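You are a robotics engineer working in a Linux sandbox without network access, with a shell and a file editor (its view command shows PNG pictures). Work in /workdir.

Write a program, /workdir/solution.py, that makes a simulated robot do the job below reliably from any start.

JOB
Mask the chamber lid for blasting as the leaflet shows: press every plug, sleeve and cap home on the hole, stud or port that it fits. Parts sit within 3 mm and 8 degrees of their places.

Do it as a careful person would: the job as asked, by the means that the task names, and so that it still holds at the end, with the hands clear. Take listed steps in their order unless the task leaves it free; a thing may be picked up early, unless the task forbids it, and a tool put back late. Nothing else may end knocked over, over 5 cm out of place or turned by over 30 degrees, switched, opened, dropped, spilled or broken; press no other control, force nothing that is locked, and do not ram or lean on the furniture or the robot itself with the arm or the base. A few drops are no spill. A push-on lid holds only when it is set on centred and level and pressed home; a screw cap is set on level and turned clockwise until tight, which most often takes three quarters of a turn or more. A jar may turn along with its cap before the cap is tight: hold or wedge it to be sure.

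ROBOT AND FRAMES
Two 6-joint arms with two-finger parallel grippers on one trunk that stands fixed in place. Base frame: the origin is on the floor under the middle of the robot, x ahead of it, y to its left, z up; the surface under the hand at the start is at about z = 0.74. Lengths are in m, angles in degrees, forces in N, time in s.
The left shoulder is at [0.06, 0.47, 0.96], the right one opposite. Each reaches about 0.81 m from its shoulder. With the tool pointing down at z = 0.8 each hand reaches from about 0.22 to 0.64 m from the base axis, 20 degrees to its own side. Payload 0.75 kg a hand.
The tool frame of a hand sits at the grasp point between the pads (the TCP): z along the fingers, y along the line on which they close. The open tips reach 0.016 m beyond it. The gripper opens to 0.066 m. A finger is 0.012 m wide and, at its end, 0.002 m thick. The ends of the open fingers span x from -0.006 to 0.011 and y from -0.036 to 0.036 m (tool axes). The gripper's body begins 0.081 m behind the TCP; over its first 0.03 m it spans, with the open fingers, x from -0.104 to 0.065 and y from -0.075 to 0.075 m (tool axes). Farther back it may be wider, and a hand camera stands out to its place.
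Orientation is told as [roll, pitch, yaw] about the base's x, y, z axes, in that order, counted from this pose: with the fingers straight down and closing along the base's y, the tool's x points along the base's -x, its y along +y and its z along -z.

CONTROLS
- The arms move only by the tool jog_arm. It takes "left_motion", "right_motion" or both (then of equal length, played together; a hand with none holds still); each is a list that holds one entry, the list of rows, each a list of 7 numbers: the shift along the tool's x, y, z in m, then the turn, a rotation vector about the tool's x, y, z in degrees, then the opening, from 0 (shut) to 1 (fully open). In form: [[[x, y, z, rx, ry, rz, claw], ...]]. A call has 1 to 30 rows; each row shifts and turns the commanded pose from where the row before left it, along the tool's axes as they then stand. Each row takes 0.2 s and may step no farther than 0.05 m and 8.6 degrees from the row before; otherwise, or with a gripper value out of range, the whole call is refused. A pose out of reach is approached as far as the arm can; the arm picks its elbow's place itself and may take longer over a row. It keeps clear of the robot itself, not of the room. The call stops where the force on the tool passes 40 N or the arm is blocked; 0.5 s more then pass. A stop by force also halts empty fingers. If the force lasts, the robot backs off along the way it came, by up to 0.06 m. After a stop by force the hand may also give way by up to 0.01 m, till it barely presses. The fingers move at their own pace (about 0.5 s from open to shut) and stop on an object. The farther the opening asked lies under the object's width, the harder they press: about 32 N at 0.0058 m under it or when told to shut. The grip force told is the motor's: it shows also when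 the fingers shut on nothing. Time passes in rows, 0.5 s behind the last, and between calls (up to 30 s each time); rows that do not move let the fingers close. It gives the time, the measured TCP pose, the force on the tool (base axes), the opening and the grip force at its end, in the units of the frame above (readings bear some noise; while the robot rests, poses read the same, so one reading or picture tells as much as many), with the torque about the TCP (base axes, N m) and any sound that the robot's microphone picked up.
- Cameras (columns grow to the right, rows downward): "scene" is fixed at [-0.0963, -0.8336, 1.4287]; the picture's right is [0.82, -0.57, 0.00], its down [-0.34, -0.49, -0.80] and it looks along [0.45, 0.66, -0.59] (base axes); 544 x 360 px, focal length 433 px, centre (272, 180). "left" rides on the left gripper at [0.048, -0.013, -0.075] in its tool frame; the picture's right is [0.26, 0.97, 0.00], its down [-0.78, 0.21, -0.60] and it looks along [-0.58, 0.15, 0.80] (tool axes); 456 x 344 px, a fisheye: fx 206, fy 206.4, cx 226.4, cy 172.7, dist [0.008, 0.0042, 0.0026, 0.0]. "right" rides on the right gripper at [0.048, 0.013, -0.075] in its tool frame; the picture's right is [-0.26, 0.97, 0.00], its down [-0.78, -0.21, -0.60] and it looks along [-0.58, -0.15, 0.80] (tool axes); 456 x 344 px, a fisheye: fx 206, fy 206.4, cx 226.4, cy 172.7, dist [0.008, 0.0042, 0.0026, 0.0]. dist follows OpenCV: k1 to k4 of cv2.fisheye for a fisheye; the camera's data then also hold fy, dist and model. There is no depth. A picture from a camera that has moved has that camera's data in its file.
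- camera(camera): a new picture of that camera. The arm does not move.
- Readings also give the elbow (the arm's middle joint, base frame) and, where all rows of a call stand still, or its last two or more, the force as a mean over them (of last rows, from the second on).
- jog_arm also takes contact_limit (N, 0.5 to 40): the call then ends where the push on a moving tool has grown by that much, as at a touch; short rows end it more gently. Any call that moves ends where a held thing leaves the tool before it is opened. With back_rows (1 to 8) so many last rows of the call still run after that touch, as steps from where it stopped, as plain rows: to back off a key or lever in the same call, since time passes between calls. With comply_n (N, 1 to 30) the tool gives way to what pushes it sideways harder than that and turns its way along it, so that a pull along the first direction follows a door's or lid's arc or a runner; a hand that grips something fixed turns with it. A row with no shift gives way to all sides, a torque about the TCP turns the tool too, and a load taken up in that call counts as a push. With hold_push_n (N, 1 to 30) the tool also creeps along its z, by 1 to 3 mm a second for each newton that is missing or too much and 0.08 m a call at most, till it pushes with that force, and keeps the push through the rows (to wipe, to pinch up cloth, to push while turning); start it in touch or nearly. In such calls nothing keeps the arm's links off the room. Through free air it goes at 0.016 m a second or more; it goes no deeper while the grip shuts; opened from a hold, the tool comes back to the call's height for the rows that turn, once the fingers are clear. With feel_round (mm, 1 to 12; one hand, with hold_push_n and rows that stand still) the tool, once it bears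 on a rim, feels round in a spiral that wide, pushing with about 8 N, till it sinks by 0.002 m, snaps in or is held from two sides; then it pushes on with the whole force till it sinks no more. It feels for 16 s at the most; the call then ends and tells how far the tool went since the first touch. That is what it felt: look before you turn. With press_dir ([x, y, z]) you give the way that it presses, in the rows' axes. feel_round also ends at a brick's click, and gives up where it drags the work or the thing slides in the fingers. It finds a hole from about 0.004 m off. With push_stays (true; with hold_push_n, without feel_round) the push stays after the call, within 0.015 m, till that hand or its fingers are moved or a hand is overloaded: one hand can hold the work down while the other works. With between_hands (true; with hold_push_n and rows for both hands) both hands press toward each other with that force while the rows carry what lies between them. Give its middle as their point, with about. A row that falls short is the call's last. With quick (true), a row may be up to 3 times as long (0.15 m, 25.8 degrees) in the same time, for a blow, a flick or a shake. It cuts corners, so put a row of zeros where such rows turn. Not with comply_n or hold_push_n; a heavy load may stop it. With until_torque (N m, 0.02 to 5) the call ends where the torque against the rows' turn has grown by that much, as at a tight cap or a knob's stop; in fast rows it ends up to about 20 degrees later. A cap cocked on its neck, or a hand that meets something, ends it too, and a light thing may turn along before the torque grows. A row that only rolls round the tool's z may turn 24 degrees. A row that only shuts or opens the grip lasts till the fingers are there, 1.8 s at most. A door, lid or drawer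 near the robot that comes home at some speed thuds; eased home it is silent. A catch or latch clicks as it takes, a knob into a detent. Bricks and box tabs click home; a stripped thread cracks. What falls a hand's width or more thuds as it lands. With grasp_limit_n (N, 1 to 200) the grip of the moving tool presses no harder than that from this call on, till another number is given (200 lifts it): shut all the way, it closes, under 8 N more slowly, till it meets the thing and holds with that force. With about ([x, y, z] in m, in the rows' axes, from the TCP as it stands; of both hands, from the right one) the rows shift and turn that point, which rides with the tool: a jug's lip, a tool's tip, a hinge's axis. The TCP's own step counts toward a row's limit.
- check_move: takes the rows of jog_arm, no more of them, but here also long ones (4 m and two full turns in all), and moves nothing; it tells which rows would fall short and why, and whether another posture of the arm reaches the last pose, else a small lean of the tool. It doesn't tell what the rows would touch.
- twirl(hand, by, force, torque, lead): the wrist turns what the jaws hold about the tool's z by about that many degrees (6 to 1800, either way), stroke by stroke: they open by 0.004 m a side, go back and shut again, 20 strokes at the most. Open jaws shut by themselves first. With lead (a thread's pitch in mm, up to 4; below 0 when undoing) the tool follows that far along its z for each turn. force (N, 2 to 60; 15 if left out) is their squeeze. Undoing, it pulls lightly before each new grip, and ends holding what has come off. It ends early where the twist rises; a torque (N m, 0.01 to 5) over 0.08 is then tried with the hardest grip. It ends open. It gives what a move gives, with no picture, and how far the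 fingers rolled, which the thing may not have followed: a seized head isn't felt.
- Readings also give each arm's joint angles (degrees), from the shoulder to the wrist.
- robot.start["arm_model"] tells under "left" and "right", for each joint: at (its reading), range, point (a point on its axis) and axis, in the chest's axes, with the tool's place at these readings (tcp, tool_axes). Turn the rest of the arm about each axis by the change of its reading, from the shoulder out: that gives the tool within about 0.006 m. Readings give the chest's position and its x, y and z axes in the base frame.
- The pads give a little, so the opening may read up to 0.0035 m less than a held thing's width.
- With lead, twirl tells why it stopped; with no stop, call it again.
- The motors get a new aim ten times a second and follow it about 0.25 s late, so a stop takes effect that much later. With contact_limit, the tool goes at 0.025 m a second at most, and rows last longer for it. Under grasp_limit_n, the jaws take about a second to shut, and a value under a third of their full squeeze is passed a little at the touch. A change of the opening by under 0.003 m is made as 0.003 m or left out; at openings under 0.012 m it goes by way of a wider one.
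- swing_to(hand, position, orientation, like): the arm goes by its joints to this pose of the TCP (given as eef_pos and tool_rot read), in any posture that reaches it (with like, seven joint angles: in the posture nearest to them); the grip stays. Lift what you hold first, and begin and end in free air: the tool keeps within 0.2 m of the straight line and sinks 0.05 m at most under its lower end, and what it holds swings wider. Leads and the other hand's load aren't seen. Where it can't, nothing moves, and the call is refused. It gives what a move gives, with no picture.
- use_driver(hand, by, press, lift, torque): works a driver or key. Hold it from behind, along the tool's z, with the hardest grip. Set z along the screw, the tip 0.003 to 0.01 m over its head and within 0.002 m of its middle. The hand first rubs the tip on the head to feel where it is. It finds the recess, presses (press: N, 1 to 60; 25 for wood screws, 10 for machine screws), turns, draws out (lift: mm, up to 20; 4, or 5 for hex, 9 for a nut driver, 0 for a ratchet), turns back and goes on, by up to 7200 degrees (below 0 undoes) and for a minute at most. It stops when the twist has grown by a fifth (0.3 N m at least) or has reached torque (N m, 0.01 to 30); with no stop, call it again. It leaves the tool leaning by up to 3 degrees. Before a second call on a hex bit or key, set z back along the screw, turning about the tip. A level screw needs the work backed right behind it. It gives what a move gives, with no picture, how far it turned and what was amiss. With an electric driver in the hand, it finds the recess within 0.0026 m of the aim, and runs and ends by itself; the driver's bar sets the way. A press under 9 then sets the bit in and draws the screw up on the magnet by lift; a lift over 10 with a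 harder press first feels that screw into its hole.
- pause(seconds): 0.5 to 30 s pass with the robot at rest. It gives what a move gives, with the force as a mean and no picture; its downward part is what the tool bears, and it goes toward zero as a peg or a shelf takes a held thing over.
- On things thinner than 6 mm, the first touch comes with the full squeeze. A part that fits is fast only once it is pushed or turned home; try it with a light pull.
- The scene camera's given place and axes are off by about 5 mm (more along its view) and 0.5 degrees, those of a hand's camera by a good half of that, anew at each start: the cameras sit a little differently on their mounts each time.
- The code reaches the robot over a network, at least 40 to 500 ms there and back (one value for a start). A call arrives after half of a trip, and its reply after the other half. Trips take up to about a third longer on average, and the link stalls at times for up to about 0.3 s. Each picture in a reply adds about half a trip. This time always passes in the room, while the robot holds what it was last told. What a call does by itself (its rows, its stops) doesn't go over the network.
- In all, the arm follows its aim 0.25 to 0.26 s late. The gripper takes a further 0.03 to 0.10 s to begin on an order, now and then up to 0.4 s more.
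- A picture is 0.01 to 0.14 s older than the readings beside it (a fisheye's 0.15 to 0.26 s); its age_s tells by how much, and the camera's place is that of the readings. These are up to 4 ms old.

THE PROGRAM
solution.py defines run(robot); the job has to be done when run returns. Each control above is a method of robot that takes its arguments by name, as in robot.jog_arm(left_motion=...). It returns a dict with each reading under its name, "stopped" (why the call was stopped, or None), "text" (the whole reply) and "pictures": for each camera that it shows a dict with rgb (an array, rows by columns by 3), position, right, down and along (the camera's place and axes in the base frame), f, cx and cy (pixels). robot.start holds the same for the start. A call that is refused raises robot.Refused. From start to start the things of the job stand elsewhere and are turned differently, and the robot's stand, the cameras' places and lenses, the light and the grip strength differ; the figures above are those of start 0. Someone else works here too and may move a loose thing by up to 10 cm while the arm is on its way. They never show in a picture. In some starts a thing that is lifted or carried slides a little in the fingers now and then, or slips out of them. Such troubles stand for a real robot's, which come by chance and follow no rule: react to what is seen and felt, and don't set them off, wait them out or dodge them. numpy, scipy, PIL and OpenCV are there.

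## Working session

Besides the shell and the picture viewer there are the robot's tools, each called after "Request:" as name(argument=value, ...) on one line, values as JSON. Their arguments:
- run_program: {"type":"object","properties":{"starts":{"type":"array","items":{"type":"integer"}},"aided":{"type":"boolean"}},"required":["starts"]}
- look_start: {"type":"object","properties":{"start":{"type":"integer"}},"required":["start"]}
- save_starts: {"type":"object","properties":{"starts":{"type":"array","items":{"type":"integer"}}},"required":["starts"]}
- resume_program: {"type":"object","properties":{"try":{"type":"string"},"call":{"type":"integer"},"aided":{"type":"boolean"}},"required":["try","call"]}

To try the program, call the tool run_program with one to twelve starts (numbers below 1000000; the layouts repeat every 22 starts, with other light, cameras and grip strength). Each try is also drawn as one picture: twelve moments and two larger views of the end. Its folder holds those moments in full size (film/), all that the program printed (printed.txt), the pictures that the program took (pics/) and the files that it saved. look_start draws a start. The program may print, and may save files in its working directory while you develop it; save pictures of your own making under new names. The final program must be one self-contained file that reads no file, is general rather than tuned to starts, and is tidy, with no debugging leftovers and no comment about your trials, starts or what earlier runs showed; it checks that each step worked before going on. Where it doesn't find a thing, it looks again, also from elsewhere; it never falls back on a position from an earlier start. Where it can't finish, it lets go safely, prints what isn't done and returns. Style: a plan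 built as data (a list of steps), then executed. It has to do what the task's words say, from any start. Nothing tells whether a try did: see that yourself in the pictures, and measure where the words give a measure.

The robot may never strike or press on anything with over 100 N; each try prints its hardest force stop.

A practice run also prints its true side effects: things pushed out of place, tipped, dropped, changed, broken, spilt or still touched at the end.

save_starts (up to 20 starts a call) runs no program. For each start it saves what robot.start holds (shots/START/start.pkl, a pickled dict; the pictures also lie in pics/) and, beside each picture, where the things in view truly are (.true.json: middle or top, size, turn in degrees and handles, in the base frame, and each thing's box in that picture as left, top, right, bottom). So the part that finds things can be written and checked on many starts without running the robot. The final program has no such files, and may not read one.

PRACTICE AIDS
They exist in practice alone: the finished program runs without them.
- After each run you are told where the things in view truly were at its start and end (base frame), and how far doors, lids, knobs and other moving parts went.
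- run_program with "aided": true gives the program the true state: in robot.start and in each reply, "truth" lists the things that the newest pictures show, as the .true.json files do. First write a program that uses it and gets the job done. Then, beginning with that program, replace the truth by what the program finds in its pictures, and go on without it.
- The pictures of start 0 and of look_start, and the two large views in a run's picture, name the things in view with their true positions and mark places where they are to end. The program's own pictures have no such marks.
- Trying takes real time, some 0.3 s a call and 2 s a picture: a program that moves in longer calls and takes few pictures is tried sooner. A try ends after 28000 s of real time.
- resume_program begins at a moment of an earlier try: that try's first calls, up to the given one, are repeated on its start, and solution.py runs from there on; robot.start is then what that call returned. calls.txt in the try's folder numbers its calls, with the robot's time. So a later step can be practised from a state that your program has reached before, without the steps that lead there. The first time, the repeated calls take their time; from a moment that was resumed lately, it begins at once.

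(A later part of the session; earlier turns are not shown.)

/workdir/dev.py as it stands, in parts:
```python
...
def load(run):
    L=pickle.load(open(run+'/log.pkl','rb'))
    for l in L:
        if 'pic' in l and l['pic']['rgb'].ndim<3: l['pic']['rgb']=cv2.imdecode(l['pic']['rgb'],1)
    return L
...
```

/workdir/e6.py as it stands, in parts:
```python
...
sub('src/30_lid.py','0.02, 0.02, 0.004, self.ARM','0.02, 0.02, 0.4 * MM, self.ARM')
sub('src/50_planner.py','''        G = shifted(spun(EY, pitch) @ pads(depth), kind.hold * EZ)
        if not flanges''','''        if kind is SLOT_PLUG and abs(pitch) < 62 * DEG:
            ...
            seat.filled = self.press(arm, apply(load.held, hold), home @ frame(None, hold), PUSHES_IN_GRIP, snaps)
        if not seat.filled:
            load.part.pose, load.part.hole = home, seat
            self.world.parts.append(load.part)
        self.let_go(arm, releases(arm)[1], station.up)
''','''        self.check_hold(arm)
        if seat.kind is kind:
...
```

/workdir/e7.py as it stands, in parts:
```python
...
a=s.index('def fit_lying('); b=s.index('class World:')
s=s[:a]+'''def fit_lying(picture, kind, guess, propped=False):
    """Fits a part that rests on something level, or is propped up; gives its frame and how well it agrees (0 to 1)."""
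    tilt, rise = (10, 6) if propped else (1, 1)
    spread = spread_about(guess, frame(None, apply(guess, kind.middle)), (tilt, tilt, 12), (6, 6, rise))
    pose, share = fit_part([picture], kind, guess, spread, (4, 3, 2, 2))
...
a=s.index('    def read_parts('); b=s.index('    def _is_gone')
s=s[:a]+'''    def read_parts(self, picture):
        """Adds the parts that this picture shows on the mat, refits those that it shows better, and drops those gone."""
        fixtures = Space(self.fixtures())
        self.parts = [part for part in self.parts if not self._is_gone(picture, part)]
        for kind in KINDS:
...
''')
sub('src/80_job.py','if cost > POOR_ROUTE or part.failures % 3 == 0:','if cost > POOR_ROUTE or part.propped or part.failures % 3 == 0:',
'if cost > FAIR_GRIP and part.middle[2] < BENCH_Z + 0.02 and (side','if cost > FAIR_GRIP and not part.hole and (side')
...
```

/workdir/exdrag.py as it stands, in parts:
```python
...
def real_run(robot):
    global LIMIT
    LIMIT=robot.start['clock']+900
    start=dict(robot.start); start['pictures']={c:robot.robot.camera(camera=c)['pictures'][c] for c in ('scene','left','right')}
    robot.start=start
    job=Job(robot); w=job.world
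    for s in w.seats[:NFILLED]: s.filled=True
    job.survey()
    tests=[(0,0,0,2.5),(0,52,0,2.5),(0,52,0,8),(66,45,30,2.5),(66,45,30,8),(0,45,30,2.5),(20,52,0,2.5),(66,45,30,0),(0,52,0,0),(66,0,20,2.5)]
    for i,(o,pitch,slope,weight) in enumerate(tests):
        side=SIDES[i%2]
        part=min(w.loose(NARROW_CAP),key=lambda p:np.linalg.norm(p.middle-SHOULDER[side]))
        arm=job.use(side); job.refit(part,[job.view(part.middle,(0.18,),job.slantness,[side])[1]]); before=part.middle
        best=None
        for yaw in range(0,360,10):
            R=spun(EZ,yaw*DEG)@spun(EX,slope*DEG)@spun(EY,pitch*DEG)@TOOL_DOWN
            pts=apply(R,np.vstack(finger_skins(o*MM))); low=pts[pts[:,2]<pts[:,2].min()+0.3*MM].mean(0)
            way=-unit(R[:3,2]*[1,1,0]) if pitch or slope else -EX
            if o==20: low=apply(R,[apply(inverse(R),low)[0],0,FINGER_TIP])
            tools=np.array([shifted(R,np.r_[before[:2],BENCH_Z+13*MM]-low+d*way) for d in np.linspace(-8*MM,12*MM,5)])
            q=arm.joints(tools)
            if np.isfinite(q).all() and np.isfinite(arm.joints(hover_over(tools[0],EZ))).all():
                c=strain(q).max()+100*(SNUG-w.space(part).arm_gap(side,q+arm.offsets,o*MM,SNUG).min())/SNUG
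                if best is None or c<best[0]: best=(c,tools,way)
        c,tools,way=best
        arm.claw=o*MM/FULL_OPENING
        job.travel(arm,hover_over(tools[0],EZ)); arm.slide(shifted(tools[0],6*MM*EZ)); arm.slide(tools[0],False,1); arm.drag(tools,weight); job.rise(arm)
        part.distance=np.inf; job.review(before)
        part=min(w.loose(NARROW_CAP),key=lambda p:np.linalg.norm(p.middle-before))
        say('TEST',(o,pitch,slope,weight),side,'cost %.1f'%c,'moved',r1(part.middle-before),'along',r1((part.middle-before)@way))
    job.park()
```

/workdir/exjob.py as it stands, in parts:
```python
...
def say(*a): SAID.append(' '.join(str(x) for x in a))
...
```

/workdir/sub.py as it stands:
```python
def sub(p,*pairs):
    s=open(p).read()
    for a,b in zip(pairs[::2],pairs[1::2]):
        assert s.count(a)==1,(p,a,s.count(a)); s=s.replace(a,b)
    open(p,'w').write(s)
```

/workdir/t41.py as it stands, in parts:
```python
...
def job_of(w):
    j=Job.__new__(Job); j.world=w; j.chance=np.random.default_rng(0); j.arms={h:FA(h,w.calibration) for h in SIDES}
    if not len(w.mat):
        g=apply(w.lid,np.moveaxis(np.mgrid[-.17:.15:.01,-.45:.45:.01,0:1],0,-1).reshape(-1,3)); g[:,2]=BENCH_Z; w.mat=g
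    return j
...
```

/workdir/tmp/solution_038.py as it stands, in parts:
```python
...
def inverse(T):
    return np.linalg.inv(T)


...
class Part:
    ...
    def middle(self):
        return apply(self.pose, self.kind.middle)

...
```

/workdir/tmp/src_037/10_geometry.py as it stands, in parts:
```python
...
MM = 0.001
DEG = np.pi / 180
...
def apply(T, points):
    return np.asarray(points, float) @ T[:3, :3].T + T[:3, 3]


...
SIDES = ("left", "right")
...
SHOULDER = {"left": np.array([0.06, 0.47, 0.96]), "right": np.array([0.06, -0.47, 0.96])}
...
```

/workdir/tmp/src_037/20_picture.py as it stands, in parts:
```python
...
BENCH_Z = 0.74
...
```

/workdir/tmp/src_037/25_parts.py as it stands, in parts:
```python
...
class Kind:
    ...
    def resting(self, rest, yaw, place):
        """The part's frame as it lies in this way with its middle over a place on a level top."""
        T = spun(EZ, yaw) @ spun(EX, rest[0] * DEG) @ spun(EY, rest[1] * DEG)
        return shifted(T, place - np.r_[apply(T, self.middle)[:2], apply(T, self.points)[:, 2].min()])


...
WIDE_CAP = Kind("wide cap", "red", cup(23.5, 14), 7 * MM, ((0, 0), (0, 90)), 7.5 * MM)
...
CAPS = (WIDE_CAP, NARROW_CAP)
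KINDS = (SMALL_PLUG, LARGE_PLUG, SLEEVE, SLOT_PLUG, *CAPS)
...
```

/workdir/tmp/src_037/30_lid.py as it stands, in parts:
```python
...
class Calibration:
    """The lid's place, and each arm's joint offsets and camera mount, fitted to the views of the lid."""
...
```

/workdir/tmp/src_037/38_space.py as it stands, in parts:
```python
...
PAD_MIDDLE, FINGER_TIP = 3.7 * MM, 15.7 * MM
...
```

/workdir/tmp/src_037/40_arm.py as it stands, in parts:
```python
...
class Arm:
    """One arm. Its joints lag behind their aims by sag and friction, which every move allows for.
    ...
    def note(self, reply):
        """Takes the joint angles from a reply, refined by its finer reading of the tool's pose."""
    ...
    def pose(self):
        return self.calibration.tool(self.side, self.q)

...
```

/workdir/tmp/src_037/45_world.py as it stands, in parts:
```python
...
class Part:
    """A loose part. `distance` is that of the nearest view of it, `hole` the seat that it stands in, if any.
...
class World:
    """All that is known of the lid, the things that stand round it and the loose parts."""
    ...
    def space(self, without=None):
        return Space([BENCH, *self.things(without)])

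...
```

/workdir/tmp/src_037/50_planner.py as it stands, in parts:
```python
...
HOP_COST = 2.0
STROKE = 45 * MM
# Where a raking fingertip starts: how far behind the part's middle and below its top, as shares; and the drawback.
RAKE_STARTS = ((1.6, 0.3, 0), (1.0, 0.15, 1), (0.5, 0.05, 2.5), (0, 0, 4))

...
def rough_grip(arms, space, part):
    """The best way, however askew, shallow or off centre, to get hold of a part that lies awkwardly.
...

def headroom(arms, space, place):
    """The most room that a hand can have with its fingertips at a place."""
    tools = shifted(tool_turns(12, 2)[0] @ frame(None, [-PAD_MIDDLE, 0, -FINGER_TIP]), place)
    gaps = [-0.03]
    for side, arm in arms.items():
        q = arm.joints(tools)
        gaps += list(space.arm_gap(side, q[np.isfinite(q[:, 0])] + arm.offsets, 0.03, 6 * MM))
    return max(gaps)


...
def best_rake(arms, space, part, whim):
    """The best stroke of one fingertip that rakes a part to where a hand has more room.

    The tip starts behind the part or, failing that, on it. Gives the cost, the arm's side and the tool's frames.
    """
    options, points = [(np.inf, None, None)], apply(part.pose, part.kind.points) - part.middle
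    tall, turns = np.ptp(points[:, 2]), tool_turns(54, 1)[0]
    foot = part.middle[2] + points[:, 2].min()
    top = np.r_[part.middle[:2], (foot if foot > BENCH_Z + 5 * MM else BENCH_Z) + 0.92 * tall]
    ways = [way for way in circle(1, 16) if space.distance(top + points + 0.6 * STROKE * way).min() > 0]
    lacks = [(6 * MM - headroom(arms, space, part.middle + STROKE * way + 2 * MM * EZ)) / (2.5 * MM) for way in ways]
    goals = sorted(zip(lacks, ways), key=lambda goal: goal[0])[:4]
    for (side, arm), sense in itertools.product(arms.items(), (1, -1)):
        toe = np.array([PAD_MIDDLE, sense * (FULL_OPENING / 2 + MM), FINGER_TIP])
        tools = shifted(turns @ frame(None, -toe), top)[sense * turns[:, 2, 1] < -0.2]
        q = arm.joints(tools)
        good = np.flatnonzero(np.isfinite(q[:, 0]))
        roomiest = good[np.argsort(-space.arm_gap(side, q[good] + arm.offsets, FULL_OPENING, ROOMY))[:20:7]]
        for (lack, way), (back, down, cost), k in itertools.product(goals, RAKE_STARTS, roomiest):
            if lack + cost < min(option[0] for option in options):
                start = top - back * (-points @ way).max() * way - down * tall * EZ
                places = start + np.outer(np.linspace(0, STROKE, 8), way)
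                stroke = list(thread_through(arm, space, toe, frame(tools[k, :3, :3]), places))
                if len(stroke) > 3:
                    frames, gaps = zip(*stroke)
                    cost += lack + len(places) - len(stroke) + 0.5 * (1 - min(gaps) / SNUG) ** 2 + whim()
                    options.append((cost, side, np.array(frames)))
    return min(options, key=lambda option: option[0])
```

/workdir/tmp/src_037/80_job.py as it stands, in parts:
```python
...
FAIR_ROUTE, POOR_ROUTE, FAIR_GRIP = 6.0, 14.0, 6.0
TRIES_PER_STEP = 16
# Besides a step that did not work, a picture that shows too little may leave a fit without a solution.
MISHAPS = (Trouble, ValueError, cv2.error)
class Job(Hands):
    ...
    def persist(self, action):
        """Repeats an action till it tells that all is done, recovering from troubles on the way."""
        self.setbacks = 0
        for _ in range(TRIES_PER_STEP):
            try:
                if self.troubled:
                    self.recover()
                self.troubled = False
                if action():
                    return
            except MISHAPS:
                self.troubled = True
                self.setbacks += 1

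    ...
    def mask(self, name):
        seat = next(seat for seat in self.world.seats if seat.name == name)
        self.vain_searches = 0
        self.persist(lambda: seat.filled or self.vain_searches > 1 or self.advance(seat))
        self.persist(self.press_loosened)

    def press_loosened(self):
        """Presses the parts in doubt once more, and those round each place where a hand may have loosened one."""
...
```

```bash
cd /workdir && python - <<'E'
from sub import sub
sub('src/50_planner.py',
'''    The tip starts behind the part or, failing that, on it. Gives the cost, the arm's side and the tool's frames.
    """
''','''    The tip starts behind the part or, failing that, on it; on a cap's smooth top it has hardly any hold.
    Gives the cost, the arm's side and the tool's frames.
    """
''',
'''    goals = sorted(zip(lacks, ways), key=lambda goal: goal[0])[:4]
''','''    smooth = part.kind in CAPS and part.usual
    goals = sorted(zip(lacks, ways), key=lambda goal: goal[0])[:8 if smooth else 4]
''',
'''            if lack + cost < min(option[0] for option in options):
''','''            cost += 15 * (smooth and back < 1)
            if lack + cost < min(option[0] for option in options):
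''')
sub('src/80_job.py','TRIES_PER_STEP = 16','TRIES_PER_STEP = 30')
E
cat > t71.py <<'E'
from t41 import *
W=[w for w in pickle.load(open('runs/040_start349/worlds.pkl','rb')) if w['n']==74][-1]
w=World(np.eye(4),W['leaflet']); w.calibration.x=W['x'].copy(); w.wall,w.bars,w.mat=W['wall'],W['bars'],W['mat']
for s,f in zip(w.seats,W['filled']): s.filled=f
j=job_of(w)
def one(a):
    kind,x,y=a; kind=KINDS[kind]
    pl=apply(w.lid,[x*MM,y*MM,0]); pl[2]=BENCH_Z
    p=Part(kind,kind.resting(kind.rests[0],0.5,pl),0.1); w.parts=[p]
    t=time.time(); g=rough_grip(j.arms,w.space(p),p)[0]; c,side,tools=best_rake(j.arms,w.space(p),p,lambda:0)
    s='%s %d %d r=%.3f grip %.1f rake %.1f'%(kind.colour,x,y,min(np.linalg.norm((pl-SHOULDER[h])[:2]) for h in SIDES),g,c)
    if side:
        toes=[apply(tools,[PAD_MIDDLE,k*34*MM,FINGER_TIP]) if 0 else np.array([apply(T,[PAD_MIDDLE,k*34*MM,FINGER_TIP]) for T in tools]) for k in(1,-1)]; toe=min(toes,key=lambda t:t[0,2])
        s+=' %s start %s stroke %s lean %d'%(side,np.round((toe[0]-pl)/MM),np.round((toe[-1]-toe[0])/MM),np.arccos(-tools[0,2,2])/DEG)
    return s+' %.0fs'%(time.time()-t)
if __name__=='__main__':
    with mp.Pool(2) as P:
        for s in P.imap(one,[(k,x,y) for k in (4,1) for x,y in ((282,250),(270,250),(260,200),(280,200),(240,120),(260,120),(200,20),(220,20),(290,350),(290,450))]): print(s,flush=True)
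E
python t71.py
```

```text
red 282 250 r=0.748 grip inf rake 15.4 left start [-27. -27.   9.] stroke [27. 27.  0.] lean 54 2s
red 270 250 r=0.736 grip 1.8 rake 0.4 left start [14. 35.  9.] stroke [-17. -42.   0.] lean 58 2s
red 260 200 r=0.743 grip inf rake 0.6 left start [14. 35.  9.] stroke [-17. -42.   0.] lean 59 2s
red 280 200 r=0.762 grip inf rake inf 1s
red 240 120 r=0.757 grip inf rake inf 1s
red 260 120 r=0.775 grip inf rake inf 1s
red 200 20 r=0.775 grip inf rake inf 1s
red 220 20 r=0.791 grip inf rake inf 1s
red 290 350 r=0.734 grip 1.7 rake 0.3 left start [14. 35.  9.] stroke [-17. -42.   0.] lean 62 2s
red 290 450 r=0.725 grip 1.3 rake 0.1 left start [ 14. -35.   9.] stroke [-17.  42.   0.] lean 60 2s
blue 282 250 r=0.748 grip inf rake 1.0 left start [  0. -10.  15.] stroke [ 0. 45.  0.] lean 58 2s
blue 270 250 r=0.736 grip 3.8 rake 0.0 left start [ -9. -21.  12.] stroke [17. 42.  0.] lean 54 2s
blue 260 200 r=0.743 grip 6.7 rake 1.0 left start [  0. -10.  15.] stroke [ 0. 45.  0.] lean 61 2s
blue 280 200 r=0.762 grip inf rake inf 2s
blue 240 120 r=0.757 grip inf rake inf 2s
blue 260 120 r=0.775 grip inf rake inf 2s
blue 200 20 r=0.775 grip inf rake inf 2s
blue 220 20 r=0.791 grip inf rake inf 2s
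blue 290 350 r=0.734 grip 2.6 rake 0.0 left start [  0. -17.  12.] stroke [ 0. 45.  0.] lean 55 2s
blue 290 450 r=0.725 grip 1.4 rake 0.0 left start [ -9. -21.  12.] stroke [17. 42.  0.] lean 55 2s
```

```bash
cd /workdir && cat > t72.py <<'E'
from dev import *
run='runs/040_start349'; L=load(run); Ws=pickle.load(open(run+'/worlds.pkl','rb'))
for n0,ns in ((74,(78,79,80)),(85,(90,91,92))):
    W=[w for w in Ws if w['n']==n0][-1]; cal=Calibration(np.eye(4)); cal.x=W['x']
    P=[p for p in W['parts'] if p[0]=='wide cap'][0][1]; mid=apply(P,WIDE_CAP.middle)
    for n in ns:
        l=L[n]; a=Arm.__new__(Arm); a.side='left'; a.snaps=0; a.calibration=cal; a.note(l['r']); T=a.pose
        print(n,l['tag'],'toes',[np.round((apply(T,[PAD_MIDDLE,k*34*MM,FINGER_TIP])-np.r_[mid[:2],BENCH_Z])/MM) for k in(1,-1)],'x',np.round(T[:3,0],2),'y',np.round(T[:3,1],2),'z',np.round(T[:3,2],2),np.round(a.q/DEG),a.force)
E
python t72.py; grep -n "FINGER\b\|^FINGER\|PAD_MIDDLE =" src/38_space.py | head; sed -n '/^FINGER/,/^def /p' src/38_space.py | head -30
```

```text
78 rake toes [array([17., 43., 57.]), array([  1., -13.,  21.])] x [-0.33  0.57 -0.76] y [0.24 0.82 0.52] z [ 0.91 -0.01 -0.4 ] [-23.  69.  50. 107.  16. -73.] [-3.4  1.6  5.1]
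79 rake toes [array([19., 42., 56.]), array([  3., -14.,  21.])] x [-0.31  0.57 -0.76] y [0.24 0.82 0.52] z [ 0.92 -0.02 -0.39] [-23.  70.  49. 109.  16. -75.] [-6.5  1.4  7.7]
80 drag toes [array([17., 84., 55.]), array([ 2., 28., 20.])] x [-0.34  0.55 -0.76] y [0.21 0.83 0.51] z [ 0.92  0.01 -0.4 ] [-19.  66.  56. 121.  16. -87.] [ 1.8 -1.3  1.8]
90 rake toes [array([21., 55., 56.]), array([ 1., -1., 22.])] x [-0.41  0.58 -0.7 ] y [0.29 0.82 0.5 ] z [ 0.86  0.   -0.51] [-21.  69.  45.  70.  16. -35.] [-1.7 -0.3  2.3]
91 rake toes [array([22., 55., 55.]), array([ 2., -0., 21.])] x [-0.41  0.58 -0.71] y [0.29 0.82 0.5 ] z [ 0.87 -0.   -0.5 ] [-21.  69.  45.  72.  16. -37.] [-4.2  2.3  8. ]
92 drag toes [array([-23.,  74.,  41.]), array([-43.,  19.,   7.])] x [-0.42  0.58 -0.7 ] y [0.29 0.82 0.5 ] z [ 0.86  0.   -0.51] [-21.  60.  68. 113.  15. -80.] [ 5.4 -1.  -4.5]
6:FINGER = np.array([[15.7, -1.3, 8.7, 0, 2], [0, -6.3, 12, 1.2, 9], [-20, -14, 18.5, 2.7, 18],
28:    return np.array([(skin(FINGER[k:k + 2]) + opening / 2 * EY) * [1, sense, 1]
29:                     for k in range(len(FINGER) - 1) for sense in (1, -1)])
FINGER = np.array([[15.7, -1.3, 8.7, 0, 2], [0, -6.3, 12, 1.2, 9], [-20, -14, 18.5, 2.7, 18],
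                   [-48, -27, 28, 5, 27], [-72, -23, 23, 6, 31]]) * MM
HAND_BLOCKS = np.array([[[-74, -26, 14, -75, -40], [-100, -40, 25, -75, -40]],
                        [[-74, -26, 14, 40, 75], [-100, -40, 25, 40, 75]],
                        [[-74, -27, 27, -40, 40], [-100, -40, 27, -40, 40]],
                        [[-70, 38, 56, -24, 24], [-85, 27, 64, -24, 24]],
                        [[-102, -106, -96, -24, 24], [-120, -112, -55, -24, 24]],
                        [[-120, -112, -40, -24, 24], [-136, -85, -40, -24, 24]],
                        [[-100, -40, 22, -26, 26], [-160, -40, 22, -26, 26]],
                        [[-160, -28, 28, -28, 28], [-230, -28, 28, -28, 28]]]) * MM
FOREARM_BLOCKS = np.array([[[z, -28, 28, -28, 28], [z - 70, -28, 28, -28, 28]] for z in (0, -70, -140)]) * MM


def skin(block):
```

```bash
cd /workdir && python - <<'E'
from sub import sub
sub('src/50_planner.py',
'''STROKE = 45 * MM
''','''STROKE = 45 * MM
EASY_REACH = 0.715
''',
'''    """The most room that a hand can have with its fingertips at a place."""
''','''    """The most room that a hand can have with its fingertips at a place, less how far the arm has to stretch."""
''',
'''    return max(gaps)
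''','''    return max(gaps) - max(min(np.linalg.norm((place - SHOULDER[side])[:2]) for side in SIDES) - EASY_REACH, 0)
''',
'cost += 15 * (smooth','cost += 8 * (smooth')
E
python t71.py | grep -v "rake inf"
cat > t73.py <<'E'
from t41 import *
import re
OLD={}
exec(open('tmp/solution_038.py').read(),OLD)
src=open('tmp/src_037/50_planner.py').read(); G=dict(globals()); exec(src[src.index('def headroom'):],G); old_rake=G['best_rake']
def one(a):
    run,n,col,xy=a
    W=[w for w in pickle.load(open(run+'/worlds.pkl','rb')) if w['n']==n][-1]
    w=World(np.eye(4),W['leaflet']); w.calibration.x=W['x'].copy(); w.wall,w.bars,w.mat=W['wall'],W['bars'],W['mat']
    for s,f in zip(w.seats,W['filled']): s.filled=f
    w.parts=[Part(next(k for k in KINDS if k.name==n),P,d) for n,P,d in W['parts']]
    j=job_of(w); p=min(w.parts,key=lambda p:np.linalg.norm(apply(inverse(w.lid),p.middle)[:2]/MM-xy)); pl=np.r_[p.middle[:2],BENCH_Z]
    s='%s %s %s r=%.3f'%(run[5:],p.kind.colour,xy,min(np.linalg.norm((pl-SHOULDER[h])[:2]) for h in SIDES))
    for f in (old_rake,best_rake):
        c,side,tools=f(j.arms,w.space(p),p,lambda:0); s+=' | %.1f'%c
        if side:
            toe=min([np.array([apply(T,[PAD_MIDDLE,k*34*MM,FINGER_TIP]) for T in tools]) for k in(1,-1)],key=lambda t:t[0,2])
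            s+=' %s %s > %s'%(side,np.round((toe[0]-pl)/MM),np.round((toe[-1]-toe[0])[:2]/MM))
    return s
if __name__=='__main__':
    jobs=[]
    for f in sorted(glob.glob('runs/0[34]*/say.txt')):
        last=None
        for l in open(f):
            m=re.match(r' fetch (\d+) (\w+) (\[.*\])',l)
            if m: last=(f[:-8],int(m[1]),m[2],eval(m[3]))
            if 'best_rake' in l and int(f[5:8])>=33: jobs.append(last)
    with mp.Pool(2) as P:
        for s in P.imap(one,jobs): print(s,flush=True)
E
python t73.py
```

```text
red 282 250 r=0.748 grip inf rake 12.1 left start [ 0.  0. 13.] stroke [-45.   0.   0.] lean 57 1s
red 270 250 r=0.736 grip 1.8 rake 7.7 left start [14. 35.  9.] stroke [-17. -42.   0.] lean 58 2s
red 260 200 r=0.743 grip inf rake 11.7 left start [14. 35.  9.] stroke [-17. -42.   0.] lean 59 1s
red 290 350 r=0.734 grip 1.7 rake 1.3 left start [  9. -22.  11.] stroke [-17.  42.   0.] lean 63 1s
red 290 450 r=0.725 grip 1.3 rake 0.1 left start [ 14. -35.   9.] stroke [-17.  42.   0.] lean 60 2s
blue 282 250 r=0.748 grip inf rake 2.5 left start [ 4. -4. 17.] stroke [-32.  32.   0.] lean 59 2s
blue 270 250 r=0.736 grip 3.8 rake 1.0 left start [ 4. -9. 15.] stroke [-17.  42.   0.] lean 57 2s
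blue 260 200 r=0.743 grip 6.7 rake 2.5 left start [ 2. -5. 17.] stroke [-17.  42.   0.] lean 57 2s
blue 290 350 r=0.734 grip 2.6 rake 0.0 left start [  6. -15.  12.] stroke [-17.  42.   0.] lean 59 2s
blue 290 450 r=0.725 grip 1.4 rake 0.0 left start [  6. -15.  12.] stroke [-17.  42.   0.] lean 59 2s
033_start278 red [105.6, 13.1] r=0.668 | 1.7 left [  0. -38.   9.] > [ 0. 45.] | 1.7 left [  0. -38.   9.] > [ 0. 45.]
033_start282 yellow [140.4, 5.7] r=0.722 | 2.8 right [ 7. 17. 11.] > [-17. -42.] | 2.8 right [ 7. 17. 11.] > [-17. -42.]
033_start282 yellow [138.6, 4.3] r=0.720 | 3.7 right [ 4.  9. 12.] > [-17. -42.] | 6.7 right [ 0. 18. 11.] > [  0. -45.]
033_start283 blue [99.2, 12.2] r=0.700 | 3.4 left [ -6. -14.  15.] > [17. 42.] | 3.4 left [ -6. -14.  15.] > [17. 42.]
033_start283 blue [95.3, 38.2] r=0.680 | 0.6 left [ -6. -16.  12.] > [17. 42.] | 0.6 left [ -6. -16.  12.] > [17. 42.]
034_start296 blue [117.7, 42.9] r=0.728 | 2.4 left [  0. -15.  15.] > [ 0. 45.] | 2.4 left [  0. -15.  15.] > [ 0. 45.]
034_start296 blue [111.5, 61.7] r=0.711 | 1.0 left [  0. -25.  12.] > [ 0. 45.] | 1.0 left [  0. -25.  12.] > [ 0. 45.]
034_start297 blue [115.7, -43.6] r=0.718 | 3.5 left [ 0. -7. 17.] > [ 0. 45.] | 3.5 left [ 0. -7. 17.] > [ 0. 45.]
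035_start300 red [105.7, 15.9] r=0.666 | 1.0 left [-14. -35.   9.] > [17. 42.] | 1.0 left [-14. -35.   9.] > [17. 42.]
035_start304 yellow [139.7, 5.4] r=0.722 | 2.5 right [ 7. 17. 11.] > [-17. -42.] | 2.5 right [ 7. 17. 11.] > [-17. -42.]
035_start305 blue [98.5, 12.6] r=0.699 | 3.6 left [-6. -6. 17.] > [32. 32.] | 3.6 left [-6. -6. 17.] > [32. 32.]
035_start305 blue [98.8, 34.5] r=0.686 | 0.3 left [ -6. -14.  12.] > [17. 42.] | 0.3 left [ -6. -14.  12.] > [17. 42.]
037_start318 blue [117.9, 43.9] r=0.728 | 1.9 left [  0. -15.  15.] > [ 0. 45.] | 1.9 left [  0. -15.  15.] > [ 0. 45.]
037_start319 blue [115.5, -42.0] r=0.717 | 2.1 left [ -4. -10.  15.] > [17. 42.] | 2.1 left [ -4. -10.  15.] > [17. 42.]
039_start340 blue [117.9, 44.5] r=0.727 | 1.8 left [  0. -15.  15.] > [ 0. 45.] | 1.8 left [  0. -15.  15.] > [ 0. 45.]
039_start340 blue [117.9, 61.8] r=0.716 | 0.8 left [-12. -12.  12.] > [32. 32.] | 0.9 left [  0. -25.  12.] > [ 0. 45.]
039_start349 blue [98.4, 12.3] r=0.699 | 3.9 left [ -6. -14.  15.] > [17. 42.] | 3.9 left [ -6. -14.  15.] > [17. 42.]
040_start349 red [282.1, 250.2] r=0.748 | 2.5 left [  0. -12.  12.] > [ 0. 45.] | 12.0 left [ 0.  0. 13.] > [-32.  32.]
040_start349 red [283.0, 249.4] r=0.749 | 4.0 left [ 0.  0. 14.] > [-45.   0.] | 12.0 left [ 0.  0. 14.] > [-45.   0.]
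```

```bash
cd /workdir && python - <<'E'
from sub import sub
sub('src/50_planner.py','cost += 8 * (smooth','cost += 6 * (smooth')
sub('exdrag.py','tests=[(0,0,0,2.5),(0,52,0,2.5),(0,52,0,8),(66,45,30,2.5),(66,45,30,8),(0,45,30,2.5),(20,52,0,2.5),(66,45,30,0),(0,52,0,0),(66,0,20,2.5)]',
'tests=[(0,0,0,2.5,12),(0,-50,0,2.5,12),(0,-50,0,2.5,12),(66,-54,30,2.5,12),(66,-54,30,2.5,12),(66,-54,30,2.5,40),(66,-54,30,2.5,40),(66,-54,30,7,40),(66,-54,30,7,40),(0,0,0,2.5,12),(0,-25,0,2.5,12),(20,-50,0,2.5,12),(20,-50,0,2.5,12),(0,-50,0,7,12)]',
'for i,(o,pitch,slope,weight) in','for i,(o,pitch,slope,weight,end) in','np.linspace(-8*MM,12*MM,5)','np.linspace(-8*MM,end*MM,8)',"say('TEST',(o,pitch,slope,weight)","say('TEST',(o,pitch,slope,weight,end),np.round(way,1),round(part.pose[2,2],1)")
E
./mk.sh exdrag.py
```

```text
2636 solution.py
```

Request:
resume_program(try="038_start349", call=654)

```text
start 349: the program ran to its end; ended at 2236 s after 204 calls; force stops 0; side effects: none; picture: runs/042_start349/film.png
truly, at the start (base frame, m): small masking plug middle [0.597, 0.174, 0.747], turned 103.0 degrees; small masking plug middle [0.357, 0.336, 0.747], turned 77.0 degrees; small masking plug middle [0.431, 0.173, 0.747], turned -173.0 degrees; small masking plug middle [0.309, 0.243, 0.747], turned 154.0 degrees; large masking plug middle [0.383, -0.024, 0.749], turned 90.0 degrees; large masking plug middle [0.593, 0.023, 0.749], turned 140.0 degrees; large masking plug middle [0.347, -0.175, 0.749], turned 93.0 degrees; stud sleeve middle [0.529, 0.252, 0.747], turned 10.0 degrees; stud sleeve middle [0.369, 0.059, 0.747], turned -35.0 degrees; slot plug middle [0.314, -0.096, 0.749], turned 89.0 degrees; wide port cap middle [0.731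, 0.218, 0.747], turned 60.0 degrees; wide port cap middle [0.346, 0.129, 0.747], turned -69.0 degrees; narrow port cap middle [0.459, 0.403, 0.747], turned -118.0 degrees; narrow port cap middle [0.479, -0.333, 0.747], turned -8.0 degrees
truly, at the end (base frame, m): small masking plug middle [0.549, 0.114, 0.78], turned 105.0 degrees; small masking plug middle [0.441, -0.094, 0.78], turned 83.0 degrees; small masking plug middle [0.441, 0.114, 0.78], turned -158.0 degrees; large masking plug middle [0.447, 0.062, 0.78], turned 179.0 degrees; large masking plug middle [0.448, -0.042, 0.781], turned -13.0 degrees; large masking plug middle [0.447, 0.009, 0.781], turned -161.0 degrees; stud sleeve middle [0.487, -0.046, 0.789], turned 179.0 degrees; stud sleeve middle [0.487, 0.066, 0.789], turned 176.0 degrees; slot plug middle [0.487, 0.01, 0.792], turned 90.0 degrees; wide port cap middle [0.731, 0.218, 0.747], turned 60.0 degrees; wide port cap middle [0.533, 0.046, 0.806], turned 11.0 degrees; narrow port cap middle [0.502, 0.443, 0.747], turned -120.0 degrees; narrow port cap middle [0.477, -0.334, 0.747], turned -8.0 degrees; filament middle [0.44, 0.699, 0.756], turned -90.0 degrees; pole rod middle [0.525, 0.737, 0.782], turned -90.0 degrees
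```

```bash
cd /workdir && grep -E "TEST|drag|Error|TROUB|line " runs/042_start349/say.txt | cut -c1-190
```

```text
   drag 64 ([0.4, -0.5, 0.7], array([-0.3, -0.6,  0.5])) > [-1.6, 0.6, -2.8] [ 3.8  0.1 -2.4]
TEST (0, 0, 0, 2.5, 12) [-1. -0. -0.] 1.0 left cost 0.0 moved [45.3, 42.5, 1.1] along -45.3
   drag 74 ([0.4, -0.2, 0.9], array([-2.9, -2.4,  3.3])) > [-0.1, 1.7, 0.8] [-1.4 -1.4  5.5]
TEST (0, -50, 0, 2.5, 12) [-0.3  0.9  0. ] 1.0 right cost 0.0 moved [-0.6, 0.2, 1.7] along 0.4
   drag 84 ([2.7, -0.8, 4.0], array([-1.3,  0. ,  5.2])) > [2.8, 1.1, 3.7] [-1.   0.6  7. ]
TEST (0, -50, 0, 2.5, 12) [-0.2 -1.   0. ] 1.0 left cost 0.0 moved [-0.9, 0.7, -1.0] along -0.5
   drag 94 ([-0.5, 0.9, 1.1], array([-3.6,  0.7,  3.3])) > [-0.1, 1.9, 0.9] [ 2.7  0.1 -0.8]
TEST (66, -54, 30, 2.5, 12) [-0.5 -0.9  0. ] 1.0 right cost 0.0 moved [0.2, 0.5, -0.2] along -0.5
   drag 105 ([1.3, -1.2, 4.0], array([-2.4,  0.9,  4.1])) > [3.3, 0.3, 4.0] [ 3.1 -0.2  1.3]
TEST (66, -54, 30, 2.5, 12) [-0.9 -0.5  0. ] 1.0 left cost 0.0 moved [-0.9, 0.1, 0.8] along 0.7
   drag 116 ([1.3, 0.0, 1.1], array([-1.7,  0.4,  2.5])) > [-2.0, 0.8, -3.0] [ 1.9  0.  -3. ]
TEST (66, -54, 30, 2.5, 40) [-0.5 -0.9  0. ] 1.0 right cost 0.0 moved [0.4, 0.3, -0.2] along -0.5
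   drag 126 ([1.9, -0.6, 3.5], array([-4.2,  0.9,  8. ])) > [-1.0, 1.0, -1.7] [ 1.4 -0.7 -3.4]
TEST (66, -54, 30, 2.5, 40) [-0.9 -0.5  0. ] 1.0 left cost 0.0 moved [-0.1, -0.3, 0.3] along 0.3
   drag 136 ([0.6, -0.3, 0.9], array([-0.1, -0.3,  1.2])) > [-3.6, 0.3, -4.6] [ 2.  -0.2 -1.1]
TEST (66, -54, 30, 7, 40) [-0.5 -0.9  0. ] 1.0 right cost 0.0 moved [-0.2, 0.0, 0.8] along 0.1
   drag 147 ([1.6, -0.3, 3.7], array([-3.8,  0.7,  7.1])) > [-4.6, 1.2, -4.4] [ 1.1  0.3 -3. ]
TEST (66, -54, 30, 7, 40) [-0.9 -0.5  0. ] 1.0 left cost 0.0 moved [-1.4, 0.2, -1.1] along 1.1
   drag 157 ([1.6, 0.8, 0.4], array([-4.6, -1.8,  2.6])) > [2.4, -0.8, 0.5] [ 4.7  0.5 -1.5]
TEST (0, 0, 0, 2.5, 12) [-1. -0. -0.] 1.0 right cost 0.0 moved [-1.8, 0.1, -0.2] along 1.8
   drag 167 ([1.3, 0.6, 3.5], array([-3.1,  0. ,  8.3])) > [2.9, 3.5, 3.7] [5.4 0.  1.9]
TEST (0, -25, 0, 2.5, 12) [-0.6 -0.8  0. ] 1.0 left cost 0.0 moved [-1.7, -0.9, 1.1] along 1.8
   drag 177 ([0.8, 0.8, 1.0], array([-4.1, -2.8,  2.5])) > [0.7, 0.2, 0.8] [-3.3 -3.2  4.5]
TEST (20, -50, 0, 2.5, 12) [-0.2  1.   0. ] 1.0 right cost 0.0 moved [0.1, -0.0, 0.1] along -0.0
   drag 187 ([2.2, 0.5, 4.0], array([-1.2,  0.9,  5.3])) > [1.9, 0.8, 3.7] [-1.2  0.6  8.2]
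TEST (20, -50, 0, 2.5, 12) [-0.2 -1.   0. ] 1.0 left cost 0.0 moved [-0.5, 0.2, 0.5] along -0.2
   drag 197 ([0.2, 0.7, 0.9], array([-3.6, -1.9,  2.8])) > [0.5, 0.1, 0.6] [-1.4 -2.9 10.5]
TEST (0, -50, 0, 7, 12) [-0.2  1.   0. ] 1.0 right cost 0.0 moved [-0.1, 0.3, 0.1] along 0.3
```

```bash
cd /workdir && python - <<'E'
from sub import sub
sub('src/80_job.py',
'''            except MISHAPS:
                self.troubled = True
''','''            except MISHAPS as trouble:
                print(f"Setback: {trouble}")
                self.troubled = True
''',
'''        self.persist(self.press_loosened)

    def press_loosened''','''        if not seat.filled:
            print(f"Passed over the {name}")
        self.persist(self.press_loosened)

    def press_loosened''')
E
cat src/*.py > solution.py; python -m pyflakes solution.py; awk 'length>120' solution.py; wc -l solution.py; diff tmp/solution_038.py solution.py; rm -rf tmp/src_043; cp -r src tmp/src_043
```

```text
2510 solution.py
1462a1463
> EASY_REACH = 0.715
1657c1658
<     """The most room that a hand can have with its fingertips at a place."""
---
>     """The most room that a hand can have with its fingertips at a place, less how far the arm has to stretch."""
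1663c1664
<     return max(gaps)
---
>     return max(gaps) - max(min(np.linalg.norm((place - SHOULDER[side])[:2]) for side in SIDES) - EASY_REACH, 0)
1684c1685,1686
<     The tip starts behind the part or, failing that, on it. Gives the cost, the arm's side and the tool's frames.
---
>     The tip starts behind the part or, failing that, on it; on a cap's smooth top it has hardly any hold.
>     Gives the cost, the arm's side and the tool's frames.
1692c1694,1695
<     goals = sorted(zip(lacks, ways), key=lambda goal: goal[0])[:4]
---
>     smooth = part.kind in CAPS and part.usual
>     goals = sorted(zip(lacks, ways), key=lambda goal: goal[0])[:8 if smooth else 4]
1699a1703
>             cost += 6 * (smooth and back < 1)
2289c2293
< TRIES_PER_STEP = 16
---
> TRIES_PER_STEP = 30
2425c2429,2430
<             except MISHAPS:
---
>             except MISHAPS as trouble:
>                 print(f"Setback: {trouble}")
2447a2453,2454
>         if not seat.filled:
>             print(f"Passed over the {name}")
python3.13: No module named pyflakes
```

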